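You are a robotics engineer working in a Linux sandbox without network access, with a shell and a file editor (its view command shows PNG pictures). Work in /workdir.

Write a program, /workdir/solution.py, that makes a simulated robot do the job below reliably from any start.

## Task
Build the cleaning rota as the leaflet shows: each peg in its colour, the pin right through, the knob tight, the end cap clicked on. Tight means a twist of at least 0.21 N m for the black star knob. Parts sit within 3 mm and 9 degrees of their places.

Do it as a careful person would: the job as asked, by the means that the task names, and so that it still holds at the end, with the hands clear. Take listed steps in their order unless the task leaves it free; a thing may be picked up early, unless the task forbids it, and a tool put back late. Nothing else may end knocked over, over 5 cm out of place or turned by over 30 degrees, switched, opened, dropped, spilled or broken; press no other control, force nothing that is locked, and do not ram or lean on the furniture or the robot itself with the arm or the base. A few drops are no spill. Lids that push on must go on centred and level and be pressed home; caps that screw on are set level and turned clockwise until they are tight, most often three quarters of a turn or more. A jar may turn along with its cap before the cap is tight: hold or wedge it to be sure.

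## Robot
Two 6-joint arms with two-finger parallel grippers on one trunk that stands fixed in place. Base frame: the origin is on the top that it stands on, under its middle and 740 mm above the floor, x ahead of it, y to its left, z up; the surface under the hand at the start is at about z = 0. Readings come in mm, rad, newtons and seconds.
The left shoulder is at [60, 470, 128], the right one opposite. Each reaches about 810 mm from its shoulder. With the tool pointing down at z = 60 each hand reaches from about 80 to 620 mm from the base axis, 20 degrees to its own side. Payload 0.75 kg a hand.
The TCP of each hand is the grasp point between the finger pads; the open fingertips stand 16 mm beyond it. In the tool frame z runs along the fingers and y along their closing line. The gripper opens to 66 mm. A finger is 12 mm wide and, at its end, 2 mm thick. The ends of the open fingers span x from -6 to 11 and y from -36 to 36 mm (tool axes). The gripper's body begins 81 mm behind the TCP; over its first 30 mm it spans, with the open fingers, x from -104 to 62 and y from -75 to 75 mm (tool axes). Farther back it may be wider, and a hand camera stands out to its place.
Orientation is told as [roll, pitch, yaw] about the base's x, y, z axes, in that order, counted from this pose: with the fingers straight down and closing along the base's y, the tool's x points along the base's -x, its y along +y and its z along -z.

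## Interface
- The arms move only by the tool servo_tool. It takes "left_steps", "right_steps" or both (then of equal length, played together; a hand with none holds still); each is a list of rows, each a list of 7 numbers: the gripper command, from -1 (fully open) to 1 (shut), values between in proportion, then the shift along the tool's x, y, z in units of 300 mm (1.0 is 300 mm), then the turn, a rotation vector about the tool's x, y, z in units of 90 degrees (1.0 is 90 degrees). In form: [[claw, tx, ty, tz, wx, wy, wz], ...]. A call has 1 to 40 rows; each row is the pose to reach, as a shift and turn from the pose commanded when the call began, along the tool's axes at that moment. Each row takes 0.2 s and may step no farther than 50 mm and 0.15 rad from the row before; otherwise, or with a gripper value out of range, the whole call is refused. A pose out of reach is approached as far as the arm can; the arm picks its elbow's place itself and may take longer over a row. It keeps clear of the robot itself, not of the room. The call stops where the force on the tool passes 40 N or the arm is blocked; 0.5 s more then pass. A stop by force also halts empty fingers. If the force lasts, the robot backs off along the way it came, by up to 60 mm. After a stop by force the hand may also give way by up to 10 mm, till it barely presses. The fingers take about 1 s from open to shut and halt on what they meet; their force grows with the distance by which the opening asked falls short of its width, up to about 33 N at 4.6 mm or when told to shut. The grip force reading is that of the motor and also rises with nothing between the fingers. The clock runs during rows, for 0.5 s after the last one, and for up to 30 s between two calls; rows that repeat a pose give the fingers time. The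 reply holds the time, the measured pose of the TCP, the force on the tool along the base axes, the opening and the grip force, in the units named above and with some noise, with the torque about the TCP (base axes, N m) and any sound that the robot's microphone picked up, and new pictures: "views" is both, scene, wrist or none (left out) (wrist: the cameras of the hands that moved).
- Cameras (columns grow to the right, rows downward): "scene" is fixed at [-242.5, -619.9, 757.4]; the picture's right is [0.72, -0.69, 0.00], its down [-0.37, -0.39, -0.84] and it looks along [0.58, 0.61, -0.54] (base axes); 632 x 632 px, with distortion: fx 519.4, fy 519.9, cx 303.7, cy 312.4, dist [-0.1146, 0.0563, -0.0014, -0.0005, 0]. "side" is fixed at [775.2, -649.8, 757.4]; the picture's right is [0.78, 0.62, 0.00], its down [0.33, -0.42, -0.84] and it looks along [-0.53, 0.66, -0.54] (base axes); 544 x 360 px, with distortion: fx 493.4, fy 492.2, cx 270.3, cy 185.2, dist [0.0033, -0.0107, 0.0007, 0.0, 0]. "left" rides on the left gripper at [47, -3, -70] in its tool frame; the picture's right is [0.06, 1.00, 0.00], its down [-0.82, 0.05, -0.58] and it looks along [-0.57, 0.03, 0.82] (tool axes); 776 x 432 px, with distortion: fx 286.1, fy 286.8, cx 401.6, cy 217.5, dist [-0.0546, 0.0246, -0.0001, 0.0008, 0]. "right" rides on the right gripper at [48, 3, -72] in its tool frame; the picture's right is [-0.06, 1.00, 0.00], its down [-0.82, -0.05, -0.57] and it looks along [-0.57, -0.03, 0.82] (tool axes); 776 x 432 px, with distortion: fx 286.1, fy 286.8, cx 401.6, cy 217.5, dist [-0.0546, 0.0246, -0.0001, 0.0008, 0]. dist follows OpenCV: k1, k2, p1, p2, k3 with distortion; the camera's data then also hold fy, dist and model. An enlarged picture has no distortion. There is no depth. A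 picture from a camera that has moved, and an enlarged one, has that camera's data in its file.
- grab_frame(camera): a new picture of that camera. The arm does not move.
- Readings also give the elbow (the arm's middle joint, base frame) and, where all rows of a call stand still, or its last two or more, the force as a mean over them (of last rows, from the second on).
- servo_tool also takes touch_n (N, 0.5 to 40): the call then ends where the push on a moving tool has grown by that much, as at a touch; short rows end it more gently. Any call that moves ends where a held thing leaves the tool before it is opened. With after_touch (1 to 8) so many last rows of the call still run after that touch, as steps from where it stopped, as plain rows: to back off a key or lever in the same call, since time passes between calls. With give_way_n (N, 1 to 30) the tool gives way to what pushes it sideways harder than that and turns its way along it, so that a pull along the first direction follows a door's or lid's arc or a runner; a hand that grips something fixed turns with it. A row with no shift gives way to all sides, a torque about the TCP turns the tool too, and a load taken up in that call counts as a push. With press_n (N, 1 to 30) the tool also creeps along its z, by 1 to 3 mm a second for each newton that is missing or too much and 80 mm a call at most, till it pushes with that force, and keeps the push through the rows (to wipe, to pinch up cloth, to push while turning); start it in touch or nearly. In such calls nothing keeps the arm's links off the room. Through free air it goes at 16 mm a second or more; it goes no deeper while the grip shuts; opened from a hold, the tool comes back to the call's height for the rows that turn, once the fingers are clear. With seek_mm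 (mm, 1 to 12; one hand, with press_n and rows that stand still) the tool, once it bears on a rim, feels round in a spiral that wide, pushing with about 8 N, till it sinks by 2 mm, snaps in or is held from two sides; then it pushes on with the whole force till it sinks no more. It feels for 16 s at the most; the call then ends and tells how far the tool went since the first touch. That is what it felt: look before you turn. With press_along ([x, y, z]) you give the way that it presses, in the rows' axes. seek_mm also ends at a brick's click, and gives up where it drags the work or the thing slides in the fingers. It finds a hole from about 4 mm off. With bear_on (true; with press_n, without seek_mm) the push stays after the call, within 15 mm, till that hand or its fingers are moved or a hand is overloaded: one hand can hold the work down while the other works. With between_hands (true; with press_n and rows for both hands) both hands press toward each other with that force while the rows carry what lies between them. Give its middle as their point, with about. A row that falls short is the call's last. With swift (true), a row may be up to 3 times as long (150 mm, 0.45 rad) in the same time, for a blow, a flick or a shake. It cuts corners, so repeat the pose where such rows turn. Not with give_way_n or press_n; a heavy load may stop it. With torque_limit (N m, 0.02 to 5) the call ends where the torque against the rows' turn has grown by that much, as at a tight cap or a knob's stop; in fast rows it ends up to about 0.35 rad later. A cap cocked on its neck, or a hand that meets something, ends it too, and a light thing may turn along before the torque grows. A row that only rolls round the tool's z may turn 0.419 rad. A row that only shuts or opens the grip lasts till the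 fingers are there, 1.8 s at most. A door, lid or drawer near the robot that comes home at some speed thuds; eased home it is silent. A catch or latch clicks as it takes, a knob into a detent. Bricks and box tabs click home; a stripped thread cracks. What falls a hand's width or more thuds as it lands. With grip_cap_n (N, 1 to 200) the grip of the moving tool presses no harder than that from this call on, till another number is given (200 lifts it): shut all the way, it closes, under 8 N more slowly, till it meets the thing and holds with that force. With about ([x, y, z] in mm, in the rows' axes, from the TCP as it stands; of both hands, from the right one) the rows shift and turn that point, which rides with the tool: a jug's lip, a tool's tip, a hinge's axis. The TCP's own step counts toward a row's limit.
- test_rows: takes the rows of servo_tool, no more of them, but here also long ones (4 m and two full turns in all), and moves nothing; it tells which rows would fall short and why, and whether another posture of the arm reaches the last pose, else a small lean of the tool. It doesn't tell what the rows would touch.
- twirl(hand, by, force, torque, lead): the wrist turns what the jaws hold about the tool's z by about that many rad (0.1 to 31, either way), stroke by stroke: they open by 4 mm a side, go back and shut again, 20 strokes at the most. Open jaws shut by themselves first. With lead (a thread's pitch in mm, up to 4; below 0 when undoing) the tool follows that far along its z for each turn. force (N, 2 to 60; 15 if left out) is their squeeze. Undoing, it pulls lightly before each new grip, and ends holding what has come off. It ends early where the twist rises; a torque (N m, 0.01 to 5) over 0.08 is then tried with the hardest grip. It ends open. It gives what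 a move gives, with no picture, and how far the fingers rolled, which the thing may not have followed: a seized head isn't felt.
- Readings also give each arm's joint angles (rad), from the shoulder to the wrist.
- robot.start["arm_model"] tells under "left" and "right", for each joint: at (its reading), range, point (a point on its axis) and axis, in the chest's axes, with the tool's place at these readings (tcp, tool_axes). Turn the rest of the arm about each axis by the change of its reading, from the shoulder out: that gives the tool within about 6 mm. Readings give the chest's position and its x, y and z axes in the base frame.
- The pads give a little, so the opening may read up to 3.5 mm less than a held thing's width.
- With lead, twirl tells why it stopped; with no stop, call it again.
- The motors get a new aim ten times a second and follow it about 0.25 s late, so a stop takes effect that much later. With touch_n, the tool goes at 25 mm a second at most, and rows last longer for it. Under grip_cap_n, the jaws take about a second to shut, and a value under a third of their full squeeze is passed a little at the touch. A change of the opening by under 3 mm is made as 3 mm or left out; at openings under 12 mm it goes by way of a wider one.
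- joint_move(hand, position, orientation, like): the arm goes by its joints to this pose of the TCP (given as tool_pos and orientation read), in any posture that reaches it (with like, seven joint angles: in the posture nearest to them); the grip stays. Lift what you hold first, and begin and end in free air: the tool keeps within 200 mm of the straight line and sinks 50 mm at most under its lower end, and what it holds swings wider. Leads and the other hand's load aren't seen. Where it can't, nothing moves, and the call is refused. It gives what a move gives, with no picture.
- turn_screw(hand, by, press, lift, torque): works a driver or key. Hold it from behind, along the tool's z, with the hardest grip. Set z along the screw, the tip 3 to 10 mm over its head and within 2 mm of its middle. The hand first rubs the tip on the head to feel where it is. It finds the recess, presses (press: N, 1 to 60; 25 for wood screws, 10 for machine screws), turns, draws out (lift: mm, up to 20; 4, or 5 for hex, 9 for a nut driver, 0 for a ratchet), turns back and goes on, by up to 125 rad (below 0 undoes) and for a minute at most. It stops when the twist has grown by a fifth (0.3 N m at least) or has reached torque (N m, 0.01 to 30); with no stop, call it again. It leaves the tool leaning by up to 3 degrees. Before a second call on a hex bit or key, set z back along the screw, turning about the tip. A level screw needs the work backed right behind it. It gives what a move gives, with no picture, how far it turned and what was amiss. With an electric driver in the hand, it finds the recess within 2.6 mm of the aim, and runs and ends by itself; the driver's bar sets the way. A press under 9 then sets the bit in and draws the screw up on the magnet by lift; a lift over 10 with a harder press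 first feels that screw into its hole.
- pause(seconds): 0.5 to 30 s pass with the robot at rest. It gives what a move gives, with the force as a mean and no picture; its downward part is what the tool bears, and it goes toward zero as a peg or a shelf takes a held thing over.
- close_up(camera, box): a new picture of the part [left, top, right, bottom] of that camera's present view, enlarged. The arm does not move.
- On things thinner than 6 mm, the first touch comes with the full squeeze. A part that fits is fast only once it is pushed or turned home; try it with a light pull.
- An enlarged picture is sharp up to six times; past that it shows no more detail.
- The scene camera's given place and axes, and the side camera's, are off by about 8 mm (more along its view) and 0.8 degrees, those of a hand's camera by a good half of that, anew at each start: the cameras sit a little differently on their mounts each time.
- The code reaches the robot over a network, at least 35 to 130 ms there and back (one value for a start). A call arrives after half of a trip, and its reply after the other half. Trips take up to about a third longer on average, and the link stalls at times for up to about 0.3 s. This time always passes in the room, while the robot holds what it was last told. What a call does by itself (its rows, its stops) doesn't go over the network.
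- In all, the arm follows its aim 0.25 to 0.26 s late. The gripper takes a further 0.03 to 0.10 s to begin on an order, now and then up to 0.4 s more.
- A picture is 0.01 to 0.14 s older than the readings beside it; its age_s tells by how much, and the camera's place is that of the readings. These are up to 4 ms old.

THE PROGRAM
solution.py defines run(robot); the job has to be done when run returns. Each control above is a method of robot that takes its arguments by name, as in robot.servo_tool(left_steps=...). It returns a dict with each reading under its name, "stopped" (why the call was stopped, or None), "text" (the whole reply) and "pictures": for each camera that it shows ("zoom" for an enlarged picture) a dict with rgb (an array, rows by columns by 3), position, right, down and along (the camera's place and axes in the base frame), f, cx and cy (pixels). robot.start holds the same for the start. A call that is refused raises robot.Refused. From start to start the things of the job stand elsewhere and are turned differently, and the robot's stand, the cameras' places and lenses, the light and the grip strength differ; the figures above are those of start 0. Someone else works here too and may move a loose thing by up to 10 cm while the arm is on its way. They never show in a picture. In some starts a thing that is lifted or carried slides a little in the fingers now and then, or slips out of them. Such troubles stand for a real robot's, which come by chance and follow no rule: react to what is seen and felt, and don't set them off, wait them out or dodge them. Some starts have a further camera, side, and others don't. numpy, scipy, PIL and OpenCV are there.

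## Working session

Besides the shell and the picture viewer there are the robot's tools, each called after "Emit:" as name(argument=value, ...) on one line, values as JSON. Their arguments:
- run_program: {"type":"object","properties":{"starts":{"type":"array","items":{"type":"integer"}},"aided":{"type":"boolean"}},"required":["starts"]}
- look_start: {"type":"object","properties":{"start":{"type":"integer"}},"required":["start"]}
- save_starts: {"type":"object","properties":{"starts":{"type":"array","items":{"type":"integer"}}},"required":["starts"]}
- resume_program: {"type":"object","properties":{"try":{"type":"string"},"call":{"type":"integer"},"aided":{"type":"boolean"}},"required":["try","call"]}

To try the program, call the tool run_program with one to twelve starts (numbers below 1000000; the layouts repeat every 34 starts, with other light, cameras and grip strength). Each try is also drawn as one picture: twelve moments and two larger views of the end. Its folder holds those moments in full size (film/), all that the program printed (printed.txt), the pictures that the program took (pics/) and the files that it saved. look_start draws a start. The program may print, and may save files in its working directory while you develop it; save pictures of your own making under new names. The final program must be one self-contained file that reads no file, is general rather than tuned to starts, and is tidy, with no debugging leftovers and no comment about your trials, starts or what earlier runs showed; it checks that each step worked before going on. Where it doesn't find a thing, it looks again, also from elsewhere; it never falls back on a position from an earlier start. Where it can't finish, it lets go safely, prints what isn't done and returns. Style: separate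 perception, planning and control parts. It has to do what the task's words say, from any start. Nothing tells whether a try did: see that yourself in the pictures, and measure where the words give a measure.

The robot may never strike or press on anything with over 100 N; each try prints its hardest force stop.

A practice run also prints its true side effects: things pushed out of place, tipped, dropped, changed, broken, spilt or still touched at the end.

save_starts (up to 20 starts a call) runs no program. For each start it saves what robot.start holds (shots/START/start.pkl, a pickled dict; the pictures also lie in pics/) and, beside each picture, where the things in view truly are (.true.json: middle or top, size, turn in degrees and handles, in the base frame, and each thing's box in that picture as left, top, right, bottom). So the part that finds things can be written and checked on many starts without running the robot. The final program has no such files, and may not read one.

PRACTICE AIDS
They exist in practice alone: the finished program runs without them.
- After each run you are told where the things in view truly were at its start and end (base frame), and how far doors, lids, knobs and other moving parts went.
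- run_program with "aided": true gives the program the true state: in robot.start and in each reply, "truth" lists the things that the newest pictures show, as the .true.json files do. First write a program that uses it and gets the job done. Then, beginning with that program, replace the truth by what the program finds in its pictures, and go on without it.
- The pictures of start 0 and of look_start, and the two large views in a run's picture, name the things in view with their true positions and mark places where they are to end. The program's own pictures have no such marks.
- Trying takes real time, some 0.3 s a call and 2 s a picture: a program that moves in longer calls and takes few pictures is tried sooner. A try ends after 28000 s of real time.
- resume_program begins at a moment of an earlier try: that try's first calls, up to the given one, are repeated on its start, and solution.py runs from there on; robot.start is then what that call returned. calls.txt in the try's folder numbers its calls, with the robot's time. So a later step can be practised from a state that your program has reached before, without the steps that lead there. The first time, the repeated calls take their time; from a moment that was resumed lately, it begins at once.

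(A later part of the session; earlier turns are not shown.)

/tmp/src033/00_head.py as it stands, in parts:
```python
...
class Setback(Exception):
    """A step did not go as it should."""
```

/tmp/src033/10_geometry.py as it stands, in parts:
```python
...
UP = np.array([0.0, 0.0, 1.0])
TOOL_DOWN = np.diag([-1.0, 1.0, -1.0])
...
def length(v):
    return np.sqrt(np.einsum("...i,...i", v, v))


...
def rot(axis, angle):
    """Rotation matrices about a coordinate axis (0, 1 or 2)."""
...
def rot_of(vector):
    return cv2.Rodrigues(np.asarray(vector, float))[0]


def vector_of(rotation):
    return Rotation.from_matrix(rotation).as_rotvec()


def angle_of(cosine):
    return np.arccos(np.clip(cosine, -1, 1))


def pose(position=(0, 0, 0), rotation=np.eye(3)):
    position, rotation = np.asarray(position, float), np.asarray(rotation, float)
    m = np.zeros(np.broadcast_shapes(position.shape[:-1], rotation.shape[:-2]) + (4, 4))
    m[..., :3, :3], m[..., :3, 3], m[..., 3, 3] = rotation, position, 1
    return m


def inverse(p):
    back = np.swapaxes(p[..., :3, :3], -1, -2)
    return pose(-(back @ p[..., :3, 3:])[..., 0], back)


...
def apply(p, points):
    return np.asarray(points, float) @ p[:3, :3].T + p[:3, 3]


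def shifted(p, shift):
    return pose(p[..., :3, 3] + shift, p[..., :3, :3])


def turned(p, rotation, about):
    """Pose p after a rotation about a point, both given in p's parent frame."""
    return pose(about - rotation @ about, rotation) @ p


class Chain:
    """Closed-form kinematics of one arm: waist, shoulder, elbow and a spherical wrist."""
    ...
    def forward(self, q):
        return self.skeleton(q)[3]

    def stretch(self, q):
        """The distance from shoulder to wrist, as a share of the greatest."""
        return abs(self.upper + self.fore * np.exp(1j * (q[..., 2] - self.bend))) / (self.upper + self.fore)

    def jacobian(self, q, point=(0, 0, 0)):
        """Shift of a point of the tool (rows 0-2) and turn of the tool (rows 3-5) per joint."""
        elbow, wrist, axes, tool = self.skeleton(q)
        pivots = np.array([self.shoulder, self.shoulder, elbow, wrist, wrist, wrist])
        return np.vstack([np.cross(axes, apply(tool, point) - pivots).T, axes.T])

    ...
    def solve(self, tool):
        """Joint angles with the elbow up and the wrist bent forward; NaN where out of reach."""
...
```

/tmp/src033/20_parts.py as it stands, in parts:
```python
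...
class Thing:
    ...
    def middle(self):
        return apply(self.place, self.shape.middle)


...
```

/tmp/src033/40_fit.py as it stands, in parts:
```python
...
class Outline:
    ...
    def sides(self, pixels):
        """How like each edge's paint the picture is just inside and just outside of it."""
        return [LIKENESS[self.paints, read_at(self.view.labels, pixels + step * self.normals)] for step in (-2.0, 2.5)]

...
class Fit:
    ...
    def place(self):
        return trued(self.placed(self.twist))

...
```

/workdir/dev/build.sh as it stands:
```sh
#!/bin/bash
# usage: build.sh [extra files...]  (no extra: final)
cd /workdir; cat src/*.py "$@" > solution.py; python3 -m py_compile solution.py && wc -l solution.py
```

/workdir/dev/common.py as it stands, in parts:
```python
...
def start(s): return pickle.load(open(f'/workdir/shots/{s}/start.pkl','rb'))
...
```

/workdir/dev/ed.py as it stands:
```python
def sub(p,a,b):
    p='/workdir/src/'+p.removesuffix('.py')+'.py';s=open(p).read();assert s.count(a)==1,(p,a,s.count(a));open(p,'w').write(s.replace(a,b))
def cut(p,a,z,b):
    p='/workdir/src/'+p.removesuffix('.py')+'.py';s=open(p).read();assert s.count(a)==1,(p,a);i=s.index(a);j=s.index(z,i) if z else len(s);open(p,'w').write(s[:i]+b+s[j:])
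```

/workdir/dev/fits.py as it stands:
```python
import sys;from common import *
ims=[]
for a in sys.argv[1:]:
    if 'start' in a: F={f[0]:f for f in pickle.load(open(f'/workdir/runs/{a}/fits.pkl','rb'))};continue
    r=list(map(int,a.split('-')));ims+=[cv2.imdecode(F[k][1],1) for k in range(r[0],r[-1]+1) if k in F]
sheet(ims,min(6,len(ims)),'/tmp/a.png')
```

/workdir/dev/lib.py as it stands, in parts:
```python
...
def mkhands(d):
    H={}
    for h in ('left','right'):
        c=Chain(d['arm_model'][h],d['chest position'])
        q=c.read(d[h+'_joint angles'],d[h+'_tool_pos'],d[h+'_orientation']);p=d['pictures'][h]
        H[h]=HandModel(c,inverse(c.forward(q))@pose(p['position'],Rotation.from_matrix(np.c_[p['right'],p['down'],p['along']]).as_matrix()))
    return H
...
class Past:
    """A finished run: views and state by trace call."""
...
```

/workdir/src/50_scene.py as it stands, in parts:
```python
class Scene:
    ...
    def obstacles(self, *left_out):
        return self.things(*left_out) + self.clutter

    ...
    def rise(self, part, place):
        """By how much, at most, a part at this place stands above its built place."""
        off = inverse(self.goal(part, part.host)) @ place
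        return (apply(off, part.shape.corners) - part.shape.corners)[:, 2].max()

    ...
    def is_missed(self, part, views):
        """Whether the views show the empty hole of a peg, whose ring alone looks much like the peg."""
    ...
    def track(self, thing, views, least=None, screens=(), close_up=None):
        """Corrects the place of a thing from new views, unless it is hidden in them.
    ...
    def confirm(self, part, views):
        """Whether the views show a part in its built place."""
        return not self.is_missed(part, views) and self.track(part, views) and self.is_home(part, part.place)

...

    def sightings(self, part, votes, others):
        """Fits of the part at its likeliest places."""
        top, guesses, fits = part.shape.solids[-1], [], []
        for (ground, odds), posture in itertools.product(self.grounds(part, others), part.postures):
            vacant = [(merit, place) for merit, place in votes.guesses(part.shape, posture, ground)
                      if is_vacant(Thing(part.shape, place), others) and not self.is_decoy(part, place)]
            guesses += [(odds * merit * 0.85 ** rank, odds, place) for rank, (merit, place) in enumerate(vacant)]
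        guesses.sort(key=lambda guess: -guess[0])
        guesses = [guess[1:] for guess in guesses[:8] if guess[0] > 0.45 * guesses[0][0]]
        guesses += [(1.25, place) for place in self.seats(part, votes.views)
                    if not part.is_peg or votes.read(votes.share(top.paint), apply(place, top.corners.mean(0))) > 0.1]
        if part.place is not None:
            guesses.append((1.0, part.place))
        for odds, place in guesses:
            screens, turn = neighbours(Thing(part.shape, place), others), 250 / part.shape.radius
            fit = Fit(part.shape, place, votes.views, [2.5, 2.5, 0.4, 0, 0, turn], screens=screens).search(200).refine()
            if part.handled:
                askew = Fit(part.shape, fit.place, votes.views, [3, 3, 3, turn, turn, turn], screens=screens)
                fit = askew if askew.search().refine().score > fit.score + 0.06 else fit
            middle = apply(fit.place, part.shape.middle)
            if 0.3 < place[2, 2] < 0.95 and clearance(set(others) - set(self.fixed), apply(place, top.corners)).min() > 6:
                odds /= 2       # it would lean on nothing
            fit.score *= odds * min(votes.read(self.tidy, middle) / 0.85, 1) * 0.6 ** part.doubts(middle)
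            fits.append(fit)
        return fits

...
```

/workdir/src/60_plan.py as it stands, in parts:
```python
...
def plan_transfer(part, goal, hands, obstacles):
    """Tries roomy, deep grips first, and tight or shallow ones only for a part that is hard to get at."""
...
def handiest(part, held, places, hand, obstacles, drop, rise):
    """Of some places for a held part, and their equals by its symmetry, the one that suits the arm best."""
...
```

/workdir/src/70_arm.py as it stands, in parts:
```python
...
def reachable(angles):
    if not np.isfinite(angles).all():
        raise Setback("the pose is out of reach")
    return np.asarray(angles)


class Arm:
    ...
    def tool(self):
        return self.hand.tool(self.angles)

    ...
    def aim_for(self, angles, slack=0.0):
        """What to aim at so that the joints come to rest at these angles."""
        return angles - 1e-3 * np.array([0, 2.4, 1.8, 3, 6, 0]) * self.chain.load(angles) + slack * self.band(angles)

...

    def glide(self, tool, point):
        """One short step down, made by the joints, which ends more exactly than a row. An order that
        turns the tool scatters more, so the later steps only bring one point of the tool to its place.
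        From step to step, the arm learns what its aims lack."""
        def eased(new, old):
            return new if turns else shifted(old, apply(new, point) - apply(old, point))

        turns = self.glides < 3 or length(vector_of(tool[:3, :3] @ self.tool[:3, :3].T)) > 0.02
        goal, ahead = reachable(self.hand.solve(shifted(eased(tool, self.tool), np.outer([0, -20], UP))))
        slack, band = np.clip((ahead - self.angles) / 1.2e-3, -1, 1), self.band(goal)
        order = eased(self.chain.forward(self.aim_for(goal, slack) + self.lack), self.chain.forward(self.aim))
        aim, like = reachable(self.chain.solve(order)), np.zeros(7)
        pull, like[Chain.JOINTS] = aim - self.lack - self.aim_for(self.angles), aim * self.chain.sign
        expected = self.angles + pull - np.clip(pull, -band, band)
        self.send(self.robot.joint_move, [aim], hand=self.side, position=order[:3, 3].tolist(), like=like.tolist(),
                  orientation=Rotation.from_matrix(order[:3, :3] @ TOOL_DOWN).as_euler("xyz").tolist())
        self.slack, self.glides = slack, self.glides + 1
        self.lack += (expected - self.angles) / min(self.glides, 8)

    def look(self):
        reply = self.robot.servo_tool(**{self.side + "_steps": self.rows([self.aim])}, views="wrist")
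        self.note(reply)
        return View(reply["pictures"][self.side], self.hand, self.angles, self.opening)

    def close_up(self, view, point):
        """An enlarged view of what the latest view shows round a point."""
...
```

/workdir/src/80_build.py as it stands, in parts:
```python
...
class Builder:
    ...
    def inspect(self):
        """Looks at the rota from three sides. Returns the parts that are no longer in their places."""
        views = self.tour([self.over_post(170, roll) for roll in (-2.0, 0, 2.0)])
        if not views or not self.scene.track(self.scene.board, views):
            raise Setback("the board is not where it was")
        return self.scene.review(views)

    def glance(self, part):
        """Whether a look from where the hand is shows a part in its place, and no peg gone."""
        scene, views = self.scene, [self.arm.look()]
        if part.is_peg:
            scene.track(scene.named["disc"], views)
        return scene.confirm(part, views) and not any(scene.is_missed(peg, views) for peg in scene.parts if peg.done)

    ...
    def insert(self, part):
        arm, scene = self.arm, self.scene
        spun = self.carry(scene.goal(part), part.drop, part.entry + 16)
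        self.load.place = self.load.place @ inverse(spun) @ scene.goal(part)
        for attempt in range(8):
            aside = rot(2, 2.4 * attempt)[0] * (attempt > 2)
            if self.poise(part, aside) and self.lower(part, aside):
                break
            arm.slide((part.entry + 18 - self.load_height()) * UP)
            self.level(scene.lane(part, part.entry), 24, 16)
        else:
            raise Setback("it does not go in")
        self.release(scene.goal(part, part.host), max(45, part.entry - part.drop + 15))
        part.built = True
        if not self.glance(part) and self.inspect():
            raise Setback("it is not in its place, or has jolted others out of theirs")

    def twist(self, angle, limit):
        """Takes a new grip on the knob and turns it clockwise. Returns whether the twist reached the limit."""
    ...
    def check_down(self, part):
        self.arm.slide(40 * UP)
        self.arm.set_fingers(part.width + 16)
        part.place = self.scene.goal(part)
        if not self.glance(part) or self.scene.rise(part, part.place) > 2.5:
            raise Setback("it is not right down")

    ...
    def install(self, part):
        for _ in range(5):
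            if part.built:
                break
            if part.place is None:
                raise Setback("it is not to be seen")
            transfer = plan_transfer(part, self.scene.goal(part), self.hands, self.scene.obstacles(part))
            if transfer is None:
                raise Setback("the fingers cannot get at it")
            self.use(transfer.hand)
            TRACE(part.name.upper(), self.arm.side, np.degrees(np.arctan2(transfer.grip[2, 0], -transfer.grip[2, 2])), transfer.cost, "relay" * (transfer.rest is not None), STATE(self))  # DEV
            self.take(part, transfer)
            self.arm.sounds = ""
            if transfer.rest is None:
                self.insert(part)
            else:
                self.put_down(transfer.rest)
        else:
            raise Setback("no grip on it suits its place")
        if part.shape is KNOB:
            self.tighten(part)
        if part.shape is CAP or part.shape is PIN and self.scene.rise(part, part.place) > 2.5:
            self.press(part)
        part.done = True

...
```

```bash
cd /workdir/dev; cat > t95.py <<'E'
from lib import *
H=mkhands(start(0))['left'];c=H.chain
class Sim(Arm):
    def __init__(s,rng,tool,prev):
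        s.rng=rng;s.chain=c;s.hand=H;s.side='left';s.q=H.solve(tool);s.tb=s.band(s.q)*(1+.15*rng.normal(size=6));s.tl=rng.normal(size=6)*[.5,2,1.5,1,1.5,.5]*1e-3
        s.slack=np.sign(s.q-H.solve(prev));s.ta=s.aim_for(s.q)+s.slack*s.tb*rng.uniform(.6,1,6)+s.tl
        s.angles=s.q.copy();s.aim=s.aim_for(s.angles,s.slack);s.lack=np.zeros(6);s.glides=0;s.robot=s;s.joint_move=None;s.seen=np.zeros(6)
    def send(s,control,aims,**kw):
        aim=aims[0];J=c.jacobian(s.q);d=J@(aim-s.ta);size=max(length(d[:3])/1.1,length(d[3:])/5e-3)
        turn=length((J@(aim-s.aim))[3:])>2e-4
        s.ta=aim-(aim-s.ta)*min(1,s.rng.uniform()/size)+np.linalg.solve(J,s.rng.normal(size=6)*([.17]*3+[1.5e-3 if turn else 4e-4]*3))+s.rng.normal(size=6)*2e-4
        pull=s.ta-s.tl-s.aim_for(s.q);s.q=s.q+pull-np.clip(pull,-s.tb,s.tb)*.985;s.angles=s.q+np.linalg.solve(J,s.rng.normal(size=6)*([.07]*3+[4e-4]*3))
        s.aim,s.slack=aim,np.clip(s.slack+(aim-s.aim)/s.band(aim),-1,1)
def trial(glide,z,ks,n=150,turn=.4):
    E=[];Z=[];A=[];i=0
    while len(E)<n:
        i+=1;rng=np.random.default_rng(i);b=rng.uniform(-1,.3);pt=np.array([0,0,30. if z<60 else 15])
        R=rot(2,rng.uniform(0,7))@rot(1,rng.choice([0,0,.26,.49]))@rot(2,rng.uniform(0,7))@TOOL_DOWN
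        T=pose(c.shoulder*[1,1,0]+rot(2,b)@[rng.uniform(230,480),0,z]-R@pt,R);q=H.solve(T)
        if not abs(q[5])<2 or c.stretch(q)>.83: continue
        def jolt(T,mm,deg): return T@turned(pose(rng.normal(size=3)*mm),rot_of(rng.normal(size=3)*np.radians([.1,deg,.1])),pt)
        s=Sim(rng,shifted(T,16*UP),shifted(T,[*rng.normal(size=2)*20,50]));T=jolt(T,.6,turn);e=[];zz=[]
        for h in (12,9,6,3.5,1.8,-1,-3,-5.5,-7.4,-9.3,-11.2,-13,-14.6)[:ks]:
            if h==3.5: T=jolt(T,.15,turn*.7)
            glide(s,shifted(T,h*UP),pt);m=apply(T,pt)+h*UP-apply(H.tool(s.q),pt);e.append(length(m[:2]));zz.append(m[2])
        E.append(e);Z.append(zz);A.append(length(vector_of(T[:3,:3]@s.tool[:3,:3].T)))
    E=np.array(E);Z=np.array(Z);rms=lambda x:np.sqrt(np.mean(np.square(x)))
    return 'poise %.2f entry %.2f p97 %.2f in %.2f z %.2f/%.2f a%.0f'%(rms(E[:,4]),rms(E[:,5]),np.percentile(E[:,5],97),rms(E[:,6:]),rms(Z[:,4]),rms(Z[:,-1]),rms(A)*1e3)
def make(it=12,gain=.7,kt=3,flip=99,per=0,la=20,fl=0,cap=8,soft=0,hold=0):
    def glide(self,tool,point):
        def eased(new, old): return new if turns else shifted(old, apply(new, point) - apply(old, point))
        def rest(aim):
            pull=aim-self.lack-self.aim_for(self.angles);return self.angles+pull-np.clip(pull,-band,band)
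        if fl: tool=shifted(tool,min(0,(apply(self.tool,point)-apply(tool,point))[2]-fl)*UP)
        turns=self.glides<kt or length(vector_of(tool[:3,:3]@self.tool[:3,:3].T))>0.02
        goal,ahead=self.hand.solve(shifted(eased(tool,self.tool),np.outer([0,-la],UP)))
        slack,band=np.clip((ahead-self.angles)/1.2e-3,-1,1),self.band(goal)
        need=goal-self.angles
        slack=np.where(abs(need)>flip*1e-3,np.sign(need),slack)
        order=eased(c.forward(self.aim_for(goal,slack)+self.lack),c.forward(self.aim))
        if self.glides>=kt or soft:
            for _ in range(it): order=shifted(order,gain*(apply(tool,point)-apply(self.hand.tool(rest(c.solve(order))),point)))
        aim=c.solve(order);expected=rest(aim);q=self.angles
        self.send(None,[aim]);self.glides+=1
        if per:
            w=np.clip(np.maximum(abs(expected-q),abs(self.angles-q))/1e-3,0,1);self.seen+=w;self.lack+=(expected-self.angles)/np.clip(self.seen+per-1,1,cap)
        else: self.lack+=(expected-self.angles)/min(self.glides+hold,cap)
    return glide
def show(**v): g=make(**v);print(v,'\n  ',trial(g,38,13),'|',trial(g,110,7),'|',trial(g,110,7,turn=2),flush=True)
if __name__=='__main__':
    for v in [dict(it=0),dict(it=2),dict(it=6),dict(it=0,flip=3),dict(it=2,flip=3),dict(it=2,flip=1.5),dict(it=2,flip=3,hold=1),dict(it=2,flip=3,per=2)]: show(**v)
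E
time python3 t95.py
```

```text
{'it': 0} 
   poise 0.36 entry 0.33 p97 0.63 in 0.29 z 0.46/0.37 a6 | poise 0.31 entry 0.30 p97 0.54 in 0.29 z 0.51/0.43 a6 | poise 0.96 entry 0.75 p97 2.39 in 0.52 z 1.93/1.22 a10
{'it': 2} 
   poise 0.33 entry 0.32 p97 0.62 in 0.28 z 0.45/0.36 a7 | poise 0.30 entry 0.29 p97 0.52 in 0.28 z 0.49/0.42 a6 | poise 0.44 entry 0.33 p97 0.70 in 0.33 z 0.67/0.58 a10
{'it': 6} 
   poise 0.35 entry 0.33 p97 0.64 in 0.29 z 0.43/0.37 a7 | poise 0.30 entry 0.29 p97 0.53 in 0.28 z 0.46/0.43 a6 | poise 0.43 entry 0.35 p97 0.79 in 0.34 z 0.60/0.53 a10
{'it': 0, 'flip': 3} 
   poise 0.32 entry 0.36 p97 0.63 in 0.30 z 0.53/0.37 a6 | poise 0.31 entry 0.30 p97 0.56 in 0.29 z 0.50/0.48 a6 | poise 0.44 entry 0.42 p97 0.90 in 0.38 z 1.86/1.15 a11
{'it': 2, 'flip': 3} 
   poise 0.35 entry 0.34 p97 0.62 in 0.29 z 0.47/0.36 a6 | poise 0.29 entry 0.29 p97 0.52 in 0.28 z 0.49/0.47 a6 | poise 0.43 entry 0.38 p97 0.84 in 0.37 z 0.70/0.66 a11
{'it': 2, 'flip': 1.5} 
   poise 0.38 entry 0.33 p97 0.66 in 0.29 z 0.47/0.36 a7 | poise 0.30 entry 0.29 p97 0.56 in 0.27 z 0.51/0.46 a6 | poise 0.42 entry 0.37 p97 0.82 in 0.37 z 0.71/0.59 a11
{'it': 2, 'flip': 3, 'hold': 1} 
   poise 0.35 entry 0.31 p97 0.65 in 0.28 z 0.55/0.36 a6 | poise 0.30 entry 0.28 p97 0.55 in 0.29 z 0.59/0.52 a6 | poise 0.39 entry 0.34 p97 0.77 in 0.33 z 0.73/0.63 a11
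{'it': 2, 'flip': 3, 'per': 2} 
   poise 0.35 entry 0.31 p97 0.65 in 0.28 z 0.54/0.37 a6 | poise 0.30 entry 0.28 p97 0.54 in 0.28 z 0.57/0.50 a6 | poise 0.38 entry 0.34 p97 0.70 in 0.33 z 0.71/0.61 a11
real	1m17.640s
user	1m17.352s
sys	0m0.144s
```

```bash
cd /workdir/dev; cat > /tmp/r.py <<'E'
from t95 import *
V=[dict(it=1,gain=1),dict(it=2,soft=1),dict(it=2,soft=1,hold=1),dict(it=2,hold=1),dict(it=3,soft=1,hold=1,cap=6),dict(it=3,soft=1,hold=1,kt=2),dict(it=3,soft=1,hold=1,fl=.3),dict(it=3,soft=1,hold=2)]
for v in V[int(sys.argv[1])::2]: show(**v)
E
PYTHONPATH=. python3 /tmp/r.py 0 > /tmp/o0 & PYTHONPATH=. python3 /tmp/r.py 1; wait; cat /tmp/o0
```

```text
Traceback (most recent call last):
Traceback (most recent call last):
  File "/tmp/r.py", line 1, in <module>
    from t95 import *
  File "/workdir/dev/t95.py", line 1, in <module>
    from lib import *
  File "/tmp/r.py", line 1, in <module>
    from t95 import *
  File "/workdir/dev/lib.py", line 3, in <module>
    for f in sorted(glob.glob('/workdir/src/*.py')): exec(compile(open(f).read(),f,'exec'))
                                                     ~~~~^^^^^^^^^^^^^^^^^^^^^^^^^^^^^^^^^^
  File "/workdir/src/00_head.py", line 9, in <module>
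    import cv2
  File "/workdir/dev/t95.py", line 1, in <module>
    from lib import *
  File "/workdir/dev/lib.py", line 3, in <module>
    for f in sorted(glob.glob('/workdir/src/*.py')): exec(compile(open(f).read(),f,'exec'))
                                                     ~~~~^^^^^^^^^^^^^^^^^^^^^^^^^^^^^^^^^^
  File "/workdir/src/00_head.py", line 9, in <module>
    import cv2
ModuleNotFoundError: No module named 'cv2'
ModuleNotFoundError: No module named 'cv2'
```

```bash
cd /workdir/dev; cp /tmp/r.py r_.py; python3 r_.py 0 > /tmp/o0 & python3 r_.py 1; wait; cat /tmp/o0
```

```text
{'it': 2, 'soft': 1} 
   poise 0.35 entry 0.33 p97 0.63 in 0.29 z 0.47/0.36 a6 | poise 0.29 entry 0.28 p97 0.54 in 0.28 z 0.47/0.43 a6 | poise 0.42 entry 0.34 p97 0.68 in 0.32 z 0.66/0.61 a9
{'it': 2, 'hold': 1} 
   poise 0.37 entry 0.32 p97 0.64 in 0.29 z 0.55/0.37 a6 | poise 0.31 entry 0.29 p97 0.55 in 0.29 z 0.58/0.50 a6 | poise 0.42 entry 0.33 p97 0.70 in 0.33 z 0.71/0.61 a10
{'it': 3, 'soft': 1, 'hold': 1, 'kt': 2} 
   poise 0.37 entry 0.35 p97 0.64 in 0.30 z 0.55/0.37 a7 | poise 0.30 entry 0.28 p97 0.52 in 0.28 z 0.58/0.50 a7 | poise 0.36 entry 0.32 p97 0.67 in 0.31 z 0.61/0.59 a9
{'it': 3, 'soft': 1, 'hold': 2} 
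   poise 0.45 entry 0.37 p97 0.76 in 0.33 z 0.66/0.38 a6 | poise 0.36 entry 0.31 p97 0.65 in 0.32 z 0.67/0.57 a7 | poise 0.41 entry 0.36 p97 0.75 in 0.35 z 0.67/0.63 a9
{'it': 1, 'gain': 1} 
   poise 0.36 entry 0.32 p97 0.62 in 0.28 z 0.46/0.36 a6 | poise 0.30 entry 0.29 p97 0.52 in 0.28 z 0.49/0.42 a6 | poise 0.44 entry 0.33 p97 0.69 in 0.34 z 0.70/0.59 a10
{'it': 2, 'soft': 1, 'hold': 1} 
   poise 0.35 entry 0.32 p97 0.67 in 0.28 z 0.55/0.37 a6 | poise 0.31 entry 0.28 p97 0.56 in 0.28 z 0.58/0.50 a6 | poise 0.38 entry 0.33 p97 0.70 in 0.31 z 0.68/0.62 a9
{'it': 3, 'soft': 1, 'hold': 1, 'cap': 6} 
   poise 0.37 entry 0.32 p97 0.66 in 0.29 z 0.55/0.37 a6 | poise 0.31 entry 0.28 p97 0.55 in 0.28 z 0.57/0.49 a6 | poise 0.38 entry 0.33 p97 0.69 in 0.32 z 0.61/0.58 a9
{'it': 3, 'soft': 1, 'hold': 1, 'fl': 0.3} 
   poise 0.36 entry 0.32 p97 0.66 in 0.29 z 0.56/0.37 a6 | poise 0.31 entry 0.28 p97 0.55 in 0.28 z 0.57/0.50 a6 | poise 0.37 entry 0.33 p97 0.69 in 0.32 z 0.61/0.58 a9
```

```bash
cd /workdir/dev; cat > e_.py <<'E'
from ed import *
cut('70_arm','    def glide','    def look','''    def glide(self, tool, point):
        """One short step down, made by the joints, which ends more exactly than a row. An order that
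        turns the tool scatters more, so the later steps only bring one point of the tool to its place.
        From step to step, the arm learns what its aims lack."""
        def eased(new, old):
            return new if turns else shifted(old, apply(new, point) - apply(old, point))

        def outcome():
            pull = self.chain.solve(order) - self.lack - self.aim_for(self.angles)
            return self.angles + pull - np.clip(pull, -band, band)

        turns = self.glides < 3 or length(vector_of(tool[:3, :3] @ self.tool[:3, :3].T)) > 0.02
        goal, ahead = reachable(self.hand.solve(shifted(eased(tool, self.tool), np.outer([0, -20], UP))))
        slack, band = np.clip((ahead - self.angles) / 1.2e-3, -1, 1), self.band(goal)
        order = eased(self.chain.forward(self.aim_for(goal, slack) + self.lack), self.chain.forward(self.aim))
        for _ in range(2):
            order = shifted(order, 0.7 * (apply(tool, point) - apply(self.hand.tool(outcome()), point)))
        aim, expected, like = reachable(self.chain.solve(order)), outcome(), np.zeros(7)
        like[Chain.JOINTS] = aim * self.chain.sign
        self.send(self.robot.joint_move, [aim], hand=self.side, position=order[:3, 3].tolist(), like=like.tolist(),
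                  orientation=Rotation.from_matrix(order[:3, :3] @ TOOL_DOWN).as_euler("xyz").tolist())
        self.glides += 1
        self.lack += (expected - self.angles) / min(self.glides, 8)

''')
cut('80_build','    def glance','    def sight','''    def verify(self, part):
        """Makes sure that a part is in its place and no peg is gone: at a glance, or else from three sides."""
        scene, views = self.scene, [self.arm.look()]
        if part.is_peg:
            scene.track(scene.named["disc"], views)
        plain = scene.confirm(part, views) and not any(scene.is_missed(peg, views) for peg in scene.parts if peg.done)
        if not plain and self.inspect():
            raise Setback("it is not in its place, or has jolted others out of theirs")

''')
sub('80_build','''        if not self.glance(part) and self.inspect():
            raise Setback("it is not in its place, or has jolted others out of theirs")

    def twist''','''        self.verify(part)

    def twist''')
sub('80_build','''        if not self.glance(part) or self.scene.rise(part, part.place) > 2.5:''','''        self.verify(part)
        if self.scene.rise(part, part.place) > 2.5:''')
sub('80_build','for _ in range(5):\n            if part.built','for _ in range(7):\n            if part.built')
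E
python3 e_.py; for s in 3 5 8 29; do grep -h " hole " ../runs/033_start$s/trace.txt | awk '{printf "%s:%s %s %s, ",$1,$3,$6,$7} END {print ""}'; done; python3 fits.py 033_start3 232 252 033_start13 173 033_start10 275
```

```text
626:red s0.59 v0.60, 722:red s0.56 v0.65, 817:red s0.54 v0.75, 843:yellow s0.50 v1.00, 843:green s0.57 v0.58, 868:purple s0.55 v0.33, 
735:yellow s0.50 v0.52, 762:green s0.53 v1.00, 921:orange s0.52 v0.58, 
808:orange s0.55 v0.75, 
554:blue s0.53 v0.35, 
```

View /tmp/a.png

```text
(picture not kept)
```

```bash
cd /workdir/dev; cat > t96.py <<'E'
from lib import *
for a in sys.argv[1:]:
    run,n,names=a.split(':');P=Past(run);Hs=list(P.H.values())
    for name in names.split(','):
        sc=P.scene(int(n));sc.fixed[:3]=sc.trunk;part=[p for p in sc.parts if p.name.startswith(name)][0];part.setbacks=0;o=[];t0=time.time()
        for _ in range(7):
            tr=plan_transfer(part,sc.goal(part),Hs,sc.obstacles(part))
            if tr is None: o.append('NONE');break
            o.append('%s%.0f c%.1f'%('LR'[Hs.index(tr.hand)],np.degrees(np.arctan2(tr.grip[2,0],-tr.grip[2,2])),tr.cost))
            if tr.rest is None: break
            part.place=handiest(part,inverse(tr.grip),tr.rest,tr.hand,sc.obstacles(part),0,25)
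            if part.place is None: o.append('NOREST');break
            o.append('(%d,%d t%d)'%(*part.middle[:2],np.degrees(angle_of(part.place[2,2]))))
        print(run,name,*o,'%.0fs'%(time.time()-t0),flush=True)
E
python3 t96.py 033_start29:719:white 033_start7:214:white,red,green 033_start10:676:white,red,blue 033_start13:577:blue 033_start13:433:yellow 031_start12:247:white,green 031_start27:198:white,green,red
```

```text
033_start29 white R180 c7.0 (40,-200 t180) L137 c5.1 (220,-5 t90) L53 c2.6 (130,55 t0) L0 c0.3 28s
033_start7 white R-87 c3.9 (40,-200 t90) L53 c2.6 (310,370 t0) L0 c0.3 12s
033_start7 red R0 c1.6 (205,10 t0) L0 c0.3 6s
033_start7 green R0 c1.6 (205,10 t0) L0 c0.4 6s
033_start10 white L87 c3.9 (115,25 t90) L53 c2.6 (40,145 t0) L0 c0.3 7s
033_start10 red L70 c7.2 (100,-95 t90) L53 c2.8 (40,145 t0) L-15 c0.5 17s
033_start10 blue L53 c4.8 (40,145 t0) L0 c0.5 13s
033_start13 blue NONE 15s
033_start13 yellow R28 c2.5 (130,-50 t0) L0 c0.2 4s
031_start12 white L53 c2.5 (40,145 t0) L0 c0.3 3s
031_start12 green R0 c1.5 (130,40 t0) L0 c0.3 4s
031_start27 white R0 c1.5 (205,-20 t0) L0 c0.3 4s
031_start27 green L-15 c0.7 0s
031_start27 red L-28 c1.6 4s
```

```bash
cd /workdir/dev; bash build.sh dev/trace.py dev/xlib.py; rm -rf /tmp/src037; cp -r ../src /tmp/src037; df -h /workdir | tail -1
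```

```text
2045 solution.py
/dev/vda        252G  6.9G   75G   9% /
```

Emit:
run_program(starts=[6,9,11,14,15,16,18], aided=true)

```text
start 6: the program ran to its end; ended at 1453 s after 896 calls; force stops 0; side effects: none; picture: runs/037_start6/film.png
truly, at the start (base frame, mm): rota board middle [345.0, 102.0, 55.0], turned -91.0 degrees; flat spacer middle [186.0, -177.0, 4.0], turned 112.0 degrees; rota disc middle [325.0, 419.0, 14.0], turned -116.0 degrees; red room peg middle [321.0, -178.0, 26.0], turned -90.0 degrees; orange room peg middle [369.0, -132.0, 26.0], turned -90.0 degrees; yellow room peg middle [335.0, -41.0, 20.0], turned 2.0 degrees; green room peg middle [293.0, -302.0, 20.0], turned 1.0 degrees; blue room peg middle [369.0, -178.0, 26.0], turned -90.0 degrees; purple room peg middle [172.0, -116.0, 20.0], turned -22.0 degrees; black room peg middle [369.0, -86.0, 26.0], turned -90.0 degrees; white room peg middle [420.0, -319.0, 20.0], turned 141.0 degrees; red pointer middle [500.0, 389.0, 4.0], turned 75.0 degrees; lock pin middle [553.0, -243.0, 7.0], turned 154.0 degrees; tall collar middle [493.0, -94.0, 10.0], turned -72.0 degrees; title plate middle [439.0, -92.0, 31.0], turned -97.0 degrees; black star knob middle [146.0, -301.0, 8.0], turned -65.0 degrees
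truly, at the end (base frame, mm): rota board middle [343.0, 104.0, 55.0], turned -91.0 degrees; flat spacer middle [333.0, 104.0, 22.0], turned 11.0 degrees; rota disc middle [333.0, 105.0, 40.0], turned -92.0 degrees; red room peg middle [386.0, 80.0, 41.0], turned -21.0 degrees; orange room peg middle [354.0, 51.0, 41.0], turned -12.0 degrees; yellow room peg middle [309.0, 52.0, 41.0], turned 33.0 degrees; green room peg middle [279.0, 84.0, 41.0], turned 22.0 degrees; blue room peg middle [280.0, 128.0, 41.0], turned -53.0 degrees; purple room peg middle [313.0, 159.0, 41.0], turned -31.0 degrees; black room peg middle [357.0, 157.0, 41.0], turned -145.0 degrees; white room peg middle [387.0, 125.0, 41.0], turned -133.0 degrees; red pointer middle [309.0, 105.0, 58.0], turned -91.0 degrees; lock pin middle [300.0, 105.0, 48.0], turned 145.0 degrees; tall collar middle [334.0, 104.0, 72.0], turned -135.0 degrees; title plate middle [456.0, 102.0, 41.0], turned -91.0 degrees; black star knob middle [333.0, 104.0, 89.0], turned 136.0 degrees
white peg: it is not where it was
The rota is built.

start 9: the program ran to its end; ended at 1297 s after 846 calls; force stops 0; side effects: none; picture: runs/037_start9/film.png
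truly, at the start (base frame, mm): rota board middle [320.0, 139.0, 55.0], turned -90.0 degrees; flat spacer middle [56.0, -147.0, 4.0], turned -39.0 degrees; rota disc middle [347.0, 356.0, 14.0], turned -2.0 degrees; red room peg middle [327.0, -129.0, 26.0], turned -93.0 degrees; orange room peg middle [377.0, -85.0, 26.0], turned -93.0 degrees; yellow room peg middle [161.0, -7.0, 20.0], turned 96.0 degrees; green room peg middle [215.0, -225.0, 20.0], turned 25.0 degrees; blue room peg middle [375.0, -131.0, 26.0], turned -93.0 degrees; purple room peg middle [330.0, -83.0, 26.0], turned -93.0 degrees; black room peg middle [380.0, -39.0, 26.0], turned -93.0 degrees; white room peg middle [373.0, -177.0, 26.0], turned -93.0 degrees; red pointer middle [375.0, 494.0, 4.0], turned -156.0 degrees; lock pin middle [354.0, -226.0, 7.0], turned -91.0 degrees; tall collar middle [527.0, -262.0, 10.0], turned -36.0 degrees; title plate middle [454.0, -66.0, 31.0], turned -82.0 degrees; black star knob middle [118.0, -114.0, 8.0], turned 13.0 degrees
truly, at the end (base frame, mm): rota board middle [319.0, 142.0, 55.0], turned -91.0 degrees; flat spacer middle [308.0, 142.0, 22.0], turned -125.0 degrees; rota disc middle [310.0, 142.0, 40.0], turned -90.0 degrees; red room peg middle [363.0, 119.0, 41.0], turned -139.0 degrees; orange room peg middle [332.0, 89.0, 41.0], turned 5.0 degrees; yellow room peg middle [288.0, 89.0, 41.0], turned 96.0 degrees; green room peg middle [256.0, 120.0, 41.0], turned -77.0 degrees; blue room peg middle [257.0, 164.0, 41.0], turned -111.0 degrees; purple room peg middle [288.0, 195.0, 41.0], turned -129.0 degrees; black room peg middle [332.0, 195.0, 41.0], turned -45.0 degrees; white room peg middle [363.0, 163.0, 41.0], turned -135.0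 degrees; red pointer middle [285.0, 142.0, 58.0], turned -92.0 degrees; lock pin middle [276.0, 142.0, 48.0], turned 122.0 degrees; tall collar middle [310.0, 141.0, 72.0], turned -126.0 degrees; title plate middle [432.0, 138.0, 41.0], turned -91.0 degrees; black star knob middle [309.0, 142.0, 89.0], turned 6.0 degrees
The rota is built.

start 11: the program ran to its end; ended at 919 s after 403 calls; force stops 0; side effects: none; picture: runs/037_start11/film.png
truly, at the start (base frame, mm): rota board middle [311.0, 345.0, 55.0], turned -92.0 degrees; flat spacer middle [213.0, 130.0, 4.0], turned 37.0 degrees; rota disc middle [183.0, 649.0, 14.0], turned -109.0 degrees; red room peg middle [321.0, 72.0, 26.0], turned -90.0 degrees; orange room peg middle [369.0, 118.0, 26.0], turned -90.0 degrees; yellow room peg middle [265.0, 157.0, 20.0], turned -86.0 degrees; green room peg middle [230.0, 13.0, 20.0], turned -169.0 degrees; blue room peg middle [369.0, 72.0, 26.0], turned -90.0 degrees; purple room peg middle [321.0, 118.0, 26.0], turned -90.0 degrees; black room peg middle [369.0, 164.0, 26.0], turned -90.0 degrees; white room peg middle [387.0, -78.0, 20.0], turned 69.0 degrees; red pointer middle [547.0, 631.0, 4.0], turned -82.0 degrees; lock pin middle [595.0, 75.0, 7.0], turned -153.0 degrees; tall collar middle [69.0, 242.0, 10.0], turned 176.0 degrees; title plate middle [460.0, 129.0, 31.0], turned -87.0 degrees; black star knob middle [154.0, 117.0, 8.0], turned 160.0 degrees
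truly, at the end (base frame, mm): rota board middle [311.0, 345.0, 55.0], turned -92.0 degrees; flat spacer middle [302.0, 345.0, 22.0], turned 127.0 degrees; rota disc middle [302.0, 345.0, 40.0], turned -92.0 degrees; red room peg middle [321.0, 72.0, 26.0], turned -90.0 degrees; orange room peg middle [369.0, 118.0, 26.0], turned -90.0 degrees; yellow room peg middle [265.0, 157.0, 20.0], turned -86.0 degrees; green room peg middle [230.0, 13.0, 20.0], turned -169.0 degrees; blue room peg middle [369.0, 72.0, 26.0], turned -90.0 degrees; purple room peg middle [321.0, 118.0, 26.0], turned -90.0 degrees; black room peg middle [369.0, 164.0, 26.0], turned -90.0 degrees; white room peg middle [387.0, -78.0, 20.0], turned 69.0 degrees; red pointer middle [277.0, 346.0, 56.0], turned -92.0 degrees; lock pin middle [595.0, 75.0, 7.0], turned -153.0 degrees; tall collar middle [69.0, 242.0, 10.0], turned 176.0 degrees; title plate middle [460.0, 129.0, 31.0], turned -87.0 degrees; black star knob middle [154.0, 117.0, 8.0], turned 160.0 degrees
pin: the fingers cannot get at it
pin: the fingers cannot get at it
pin: it is not where it was
pin: the fingers cannot get at it
pin: the fingers cannot get at it
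Not done: pin, red peg, orange peg, yellow peg, green peg, blue peg, purple peg, black peg, white peg, collar, knob, cap, plate

start 14: the program ran to its end; ended at 1249 s after 777 calls; force stops 0; side effects: none; picture: runs/037_start14/film.png
truly, at the start (base frame, mm): rota board middle [322.0, 357.0, 55.0], turned -87.0 degrees; flat spacer middle [131.0, 219.0, 4.0], turned 72.0 degrees; rota disc middle [178.0, 618.0, 14.0], turned 16.0 degrees; red room peg middle [321.0, 72.0, 26.0], turned -90.0 degrees; orange room peg middle [369.0, 118.0, 26.0], turned -90.0 degrees; yellow room peg middle [260.0, 207.0, 20.0], turned 75.0 degrees; green room peg middle [311.0, -25.0, 10.0], turned 180.0 degrees; blue room peg middle [369.0, 72.0, 26.0], turned -90.0 degrees; purple room peg middle [321.0, 118.0, 26.0], turned -90.0 degrees; black room peg middle [369.0, 164.0, 26.0], turned -90.0 degrees; white room peg middle [369.0, 26.0, 26.0], turned -90.0 degrees; red pointer middle [445.0, 598.0, 4.0], turned -166.0 degrees; lock pin middle [448.0, -58.0, 7.0], turned -104.0 degrees; tall collar middle [117.0, 58.0, 10.0], turned -166.0 degrees; title plate middle [432.0, 142.0, 31.0], turned -93.0 degrees; black star knob middle [248.0, 127.0, 8.0], turned -172.0 degrees
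truly, at the end (base frame, mm): rota board middle [321.0, 357.0, 55.0], turned -87.0 degrees; flat spacer middle [311.0, 356.0, 22.0], turned 145.0 degrees; rota disc middle [312.0, 357.0, 40.0], turned -87.0 degrees; red room peg middle [366.0, 338.0, 41.0], turned -74.0 degrees; orange room peg middle [337.0, 305.0, 41.0], turned -98.0 degrees; yellow room peg middle [293.0, 302.0, 41.0], turned 69.0 degrees; green room peg middle [260.0, 332.0, 41.0], turned 90.0 degrees; blue room peg middle [258.0, 376.0, 41.0], turned -96.0 degrees; purple room peg middle [287.0, 409.0, 41.0], turned -79.0 degrees; black room peg middle [332.0, 411.0, 41.0], turned -20.0 degrees; white room peg middle [365.0, 381.0, 41.0], turned -11.0 degrees; red pointer middle [287.0, 355.0, 58.0], turned -87.0 degrees; lock pin middle [278.0, 355.0, 48.0], turned -75.0 degrees; tall collar middle [312.0, 356.0, 72.0], turned -55.0 degrees; title plate middle [434.0, 364.0, 41.0], turned -87.0 degrees; black star knob middle [311.0, 357.0, 89.0], turned -127.0 degrees
pointer: the fingers missed it
The rota is built.

start 15: the program ran to its end; ended at 1163 s after 736 calls; force stops 0; side effects: none; picture: runs/037_start15/film.png
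truly, at the start (base frame, mm): rota board middle [277.0, 215.0, 55.0], turned 102.0 degrees; flat spacer middle [480.0, 136.0, 4.0], turned 32.0 degrees; rota disc middle [268.0, 495.0, 14.0], turned 92.0 degrees; red room peg middle [178.0, 26.0, 20.0], turned 168.0 degrees; orange room peg middle [369.0, -32.0, 26.0], turned -90.0 degrees; yellow room peg middle [260.0, -12.0, 20.0], turned -35.0 degrees; green room peg middle [219.0, -110.0, 20.0], turned 158.0 degrees; blue room peg middle [369.0, -78.0, 26.0], turned -90.0 degrees; purple room peg middle [321.0, -32.0, 26.0], turned -90.0 degrees; black room peg middle [369.0, 14.0, 26.0], turned -90.0 degrees; white room peg middle [531.0, -141.0, 20.0], turned 9.0 degrees; red pointer middle [483.0, 529.0, 4.0], turned -172.0 degrees; lock pin middle [332.0, -207.0, 7.0], turned -134.0 degrees; tall collar middle [549.0, -44.0, 10.0], turned -171.0 degrees; title plate middle [466.0, -21.0, 31.0], turned -84.0 degrees; black star knob middle [80.0, -28.0, 8.0], turned -173.0 degrees
truly, at the end (base frame, mm): rota board middle [276.0, 216.0, 55.0], turned 102.0 degrees; flat spacer middle [285.0, 218.0, 22.0], turned 44.0 degrees; rota disc middle [286.0, 218.0, 40.0], turned 102.0 degrees; red room peg middle [229.0, 228.0, 41.0], turned -159.0 degrees; orange room peg middle [252.0, 266.0, 41.0], turned -122.0 degrees; yellow room peg middle [296.0, 275.0, 41.0], turned -33.0 degrees; green room peg middle [333.0, 251.0, 41.0], turned 143.0 degrees; blue room peg middle [343.0, 208.0, 41.0], turned -54.0 degrees; purple room peg middle [319.0, 171.0, 41.0], turned -122.0 degrees; black room peg middle [276.0, 161.0, 41.0], turned -141.0 degrees; white room peg middle [238.0, 185.0, 41.0], turned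 2.0 degrees; red pointer middle [309.0, 225.0, 58.0], turned 104.0 degrees; lock pin middle [318.0, 226.0, 48.0], turned -149.0 degrees; tall collar middle [285.0, 219.0, 72.0], turned 86.0 degrees; title plate middle [165.0, 193.0, 41.0], turned 102.0 degrees; black star knob middle [286.0, 219.0, 89.0], turned -164.0 degrees
The rota is built.

start 16: the program ran to its end; ended at 672 s after 413 calls; force stops 0; side effects: rt peg blue is still touched; picture: runs/037_start16/film.png
truly, at the start (base frame, mm): rota board middle [333.0, 83.0, 55.0], turned -86.0 degrees; flat spacer middle [172.0, -287.0, 4.0], turned 1.0 degrees; rota disc middle [229.0, 331.0, 14.0], turned -4.0 degrees; red room peg middle [268.0, -206.0, 10.0], turned 86.0 degrees; orange room peg middle [369.0, -132.0, 26.0], turned -90.0 degrees; yellow room peg middle [179.0, -75.0, 20.0], turned 93.0 degrees; green room peg middle [293.0, -295.0, 20.0], turned -49.0 degrees; blue room peg middle [415.0, -180.0, 11.0], turned -73.0 degrees; purple room peg middle [321.0, -132.0, 26.0], turned -90.0 degrees; black room peg middle [369.0, -86.0, 26.0], turned -90.0 degrees; white room peg middle [347.0, -292.0, 20.0], turned -66.0 degrees; red pointer middle [482.0, 368.0, 4.0], turned 50.0 degrees; lock pin middle [520.0, -330.0, 7.0], turned -101.0 degrees; tall collar middle [91.0, 114.0, 10.0], turned -72.0 degrees; title plate middle [460.0, -115.0, 31.0], turned -86.0 degrees; black star knob middle [164.0, -141.0, 8.0], turned -34.0 degrees
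truly, at the end (base frame, mm): rota board middle [333.0, 83.0, 55.0], turned -86.0 degrees; flat spacer middle [324.0, 83.0, 22.0], turned 44.0 degrees; rota disc middle [324.0, 82.0, 40.0], turned -85.0 degrees; red room peg middle [379.0, 64.0, 41.0], turned 39.0 degrees; orange room peg middle [369.0, -132.0, 26.0], turned -90.0 degrees; yellow room peg middle [179.0, -75.0, 20.0], turned 93.0 degrees; green room peg middle [272.0, 55.0, 42.0], turned 58.0 degrees; blue room peg middle [325.0, 472.0, 250.0], turned 63.0 degrees; purple room peg middle [321.0, -132.0, 26.0], turned -90.0 degrees; black room peg middle [369.0, -86.0, 26.0], turned -90.0 degrees; white room peg middle [375.0, 108.0, 42.0], turned 73.0 degrees; red pointer middle [300.0, 80.0, 56.0], turned -83.0 degrees; lock pin middle [291.0, 79.0, 48.0], turned 96.0 degrees; tall collar middle [91.0, 114.0, 10.0], turned -72.0 degrees; title plate middle [460.0, -115.0, 31.0], turned -86.0 degrees; black star knob middle [164.0, -141.0, 8.0], turned -34.0 degrees
blue peg: there is no free way
board: there is no free way
board: there is no free way
board: there is no free way
board: there is no free way
Not done: orange peg, yellow peg, blue peg, purple peg, black peg, collar, knob, cap, plate

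start 18: the program ran to its end; ended at 984 s after 445 calls; force stops 1, the hardest at 46 N; side effects: none; picture: runs/037_start18/film.png
truly, at the start (base frame, mm): rota board middle [271.0, 202.0, 55.0], turned 100.0 degrees; flat spacer middle [224.0, -120.0, 4.0], turned 177.0 degrees; rota disc middle [250.0, 471.0, 14.0], turned 13.0 degrees; red room peg middle [209.0, -40.0, 20.0], turned -63.0 degrees; orange room peg middle [369.0, -82.0, 26.0], turned -90.0 degrees; yellow room peg middle [200.0, 7.0, 20.0], turned 94.0 degrees; green room peg middle [226.0, -256.0, 20.0], turned 89.0 degrees; blue room peg middle [369.0, -128.0, 26.0], turned -90.0 degrees; purple room peg middle [263.0, 26.0, 20.0], turned 113.0 degrees; black room peg middle [369.0, -36.0, 26.0], turned -90.0 degrees; white room peg middle [365.0, -234.0, 20.0], turned -152.0 degrees; red pointer middle [435.0, 474.0, 4.0], turned 34.0 degrees; lock pin middle [434.0, -223.0, 7.0], turned 174.0 degrees; tall collar middle [310.0, -275.0, 10.0], turned -165.0 degrees; title plate middle [477.0, -43.0, 31.0], turned -103.0 degrees; black star knob middle [87.0, -112.0, 8.0], turned -87.0 degrees
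truly, at the end (base frame, mm): rota board middle [271.0, 202.0, 55.0], turned 100.0 degrees; flat spacer middle [281.0, 203.0, 22.0], turned -121.0 degrees; rota disc middle [282.0, 203.0, 40.0], turned 100.0 degrees; red room peg middle [209.0, -40.0, 20.0], turned -63.0 degrees; orange room peg middle [369.0, -82.0, 26.0], turned -90.0 degrees; yellow room peg middle [200.0, 7.0, 20.0], turned 94.0 degrees; green room peg middle [226.0, -256.0, 20.0], turned 89.0 degrees; blue room peg middle [369.0, -128.0, 26.0], turned -90.0 degrees; purple room peg middle [263.0, 26.0, 20.0], turned 113.0 degrees; black room peg middle [369.0, -36.0, 26.0], turned -90.0 degrees; white room peg middle [365.0, -234.0, 20.0], turned -152.0 degrees; red pointer middle [305.0, 209.0, 57.0], turned 102.0 degrees; lock pin middle [434.0, -223.0, 7.0], turned 173.0 degrees; tall collar middle [310.0, -275.0, 10.0], turned -165.0 degrees; title plate middle [477.0, -43.0, 31.0], turned -103.0 degrees; black star knob middle [87.0, -112.0, 8.0], turned -87.0 degrees
pin: the fingers cannot get at it
pin: the fingers missed it
pin: stopped in row 6 (right hand): the force on the tool passed its limit at 46 N (the readings are from after the stop); the commanded pose is now the measured one
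pin: the fingers cannot get at it
pin: the fingers missed it
Not done: pin, red peg, orange peg, yellow peg, green peg, blue peg, purple peg, black peg, white peg, collar, knob, cap, plate
```

```bash
cd /workdir/dev; for s in 11 16 18 14; do echo == $s; grep "SETBACK\|PIN \|BLUE\|POINTER\|found" ../runs/037_start$s/trace.txt | cut -c1-80 | head -14; done
```

```text
== 11
50 found spa 0.74 dis 0.80 poi 0.63 pin 0.50 red 1.00 ora 0.85 yel 0.77 gre 0.76
125 POINTER left -15.0 0.5  t235 cpu39
158 SETBACK pin the fingers cannot get at it
219 found pin 0.48 red 1.00 ora 0.86 yel 0.79 gre 0.77 blu 1.08 pur 1.06 bla 0.7
219 SETBACK pin the fingers cannot get at it
279 found pin 0.35 red 0.96 ora 0.84 yel 0.79 gre 0.75 blu 1.08 pur 1.07 bla 0.7
279 PIN left -15.0 0.3  t576 cpu93
281 SETBACK pin it is not where it was
340 found pin 0.49 red 0.98 ora 0.85 yel 0.78 gre 0.76 blu 1.09 pur 1.07 bla 0.8
340 SETBACK pin the fingers cannot get at it
401 found pin 0.48 red 0.98 ora 0.86 yel 0.80 gre 0.77 blu 1.07 pur 1.05 bla 0.8
401 SETBACK pin the fingers cannot get at it
== 16
50 found spa 0.67 dis 0.80 poi 0.68 pin 0.50 red 0.80 ora 0.88 yel 0.83 gre 0.78
157 POINTER left 0.0 0.5  t272 cpu38
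193 PIN right 53.0 1.6  t198 cpu41
377 BLUE PEG right -87.0 3.9 relay t554 cpu69
398 BLUE PEG left 53.0 2.6 relay t602 cpu75
409 SETBACK blue peg there is no free way
410 SETBACK board there is no free way
411 SETBACK board there is no free way
411 SETBACK board there is no free way
411 SETBACK board there is no free way
== 18
50 found spa 0.75 dis 0.80 poi 0.60 pin 0.22 red 0.80 ora 0.83 yel 0.78 gre 0.79
140 POINTER left 0.0 0.5  t252 cpu38
172 SETBACK pin the fingers cannot get at it
233 found pin 0.46 red 0.79 ora 0.83 yel 0.77 gre 0.80 blu 1.06 pur 0.78 bla 0.7
235 PIN right 53.0 1.8  t346 cpu65
244 SETBACK pin the fingers missed it
304 found pin 0.32 red 0.80 ora 0.85 yel 0.75 gre 0.78 blu 1.05 pur 0.79 bla 0.7
306 PIN right -87.0 4.4 relay t519 cpu92
312 SETBACK pin stopped in row 6 (right hand): the force on the tool passed its 
370 found pin 0.47 red 0.80 ora 0.82 yel 0.77 gre 0.79 blu 1.06 pur 0.80 bla 0.8
370 SETBACK pin the fingers cannot get at it
431 found pin 0.47 red 0.82 ora 0.82 yel 0.76 gre 0.80 blu 1.05 pur 0.78 bla 0.7
433 PIN right 53.0 1.8  t852 cpu139
442 SETBACK pin the fingers missed it
== 14
50 found spa 0.73 dis 0.82 poi 0.60 pin 0.47 red 0.97 ora 0.80 yel 0.75 gre 0.78
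121 POINTER left 0.0 0.4  t236 cpu38
130 SETBACK pointer the fingers missed it
191 found poi 0.61 pin 0.48 red 1.00 ora 0.79 yel 0.79 gre 0.77 blu 1.07 pur 1.0
191 POINTER left -15.0 0.6  t389 cpu62
223 PIN left 53.0 1.1  t448 cpu63
386 BLUE PEG left 0.0 0.5  t680 cpu82
```

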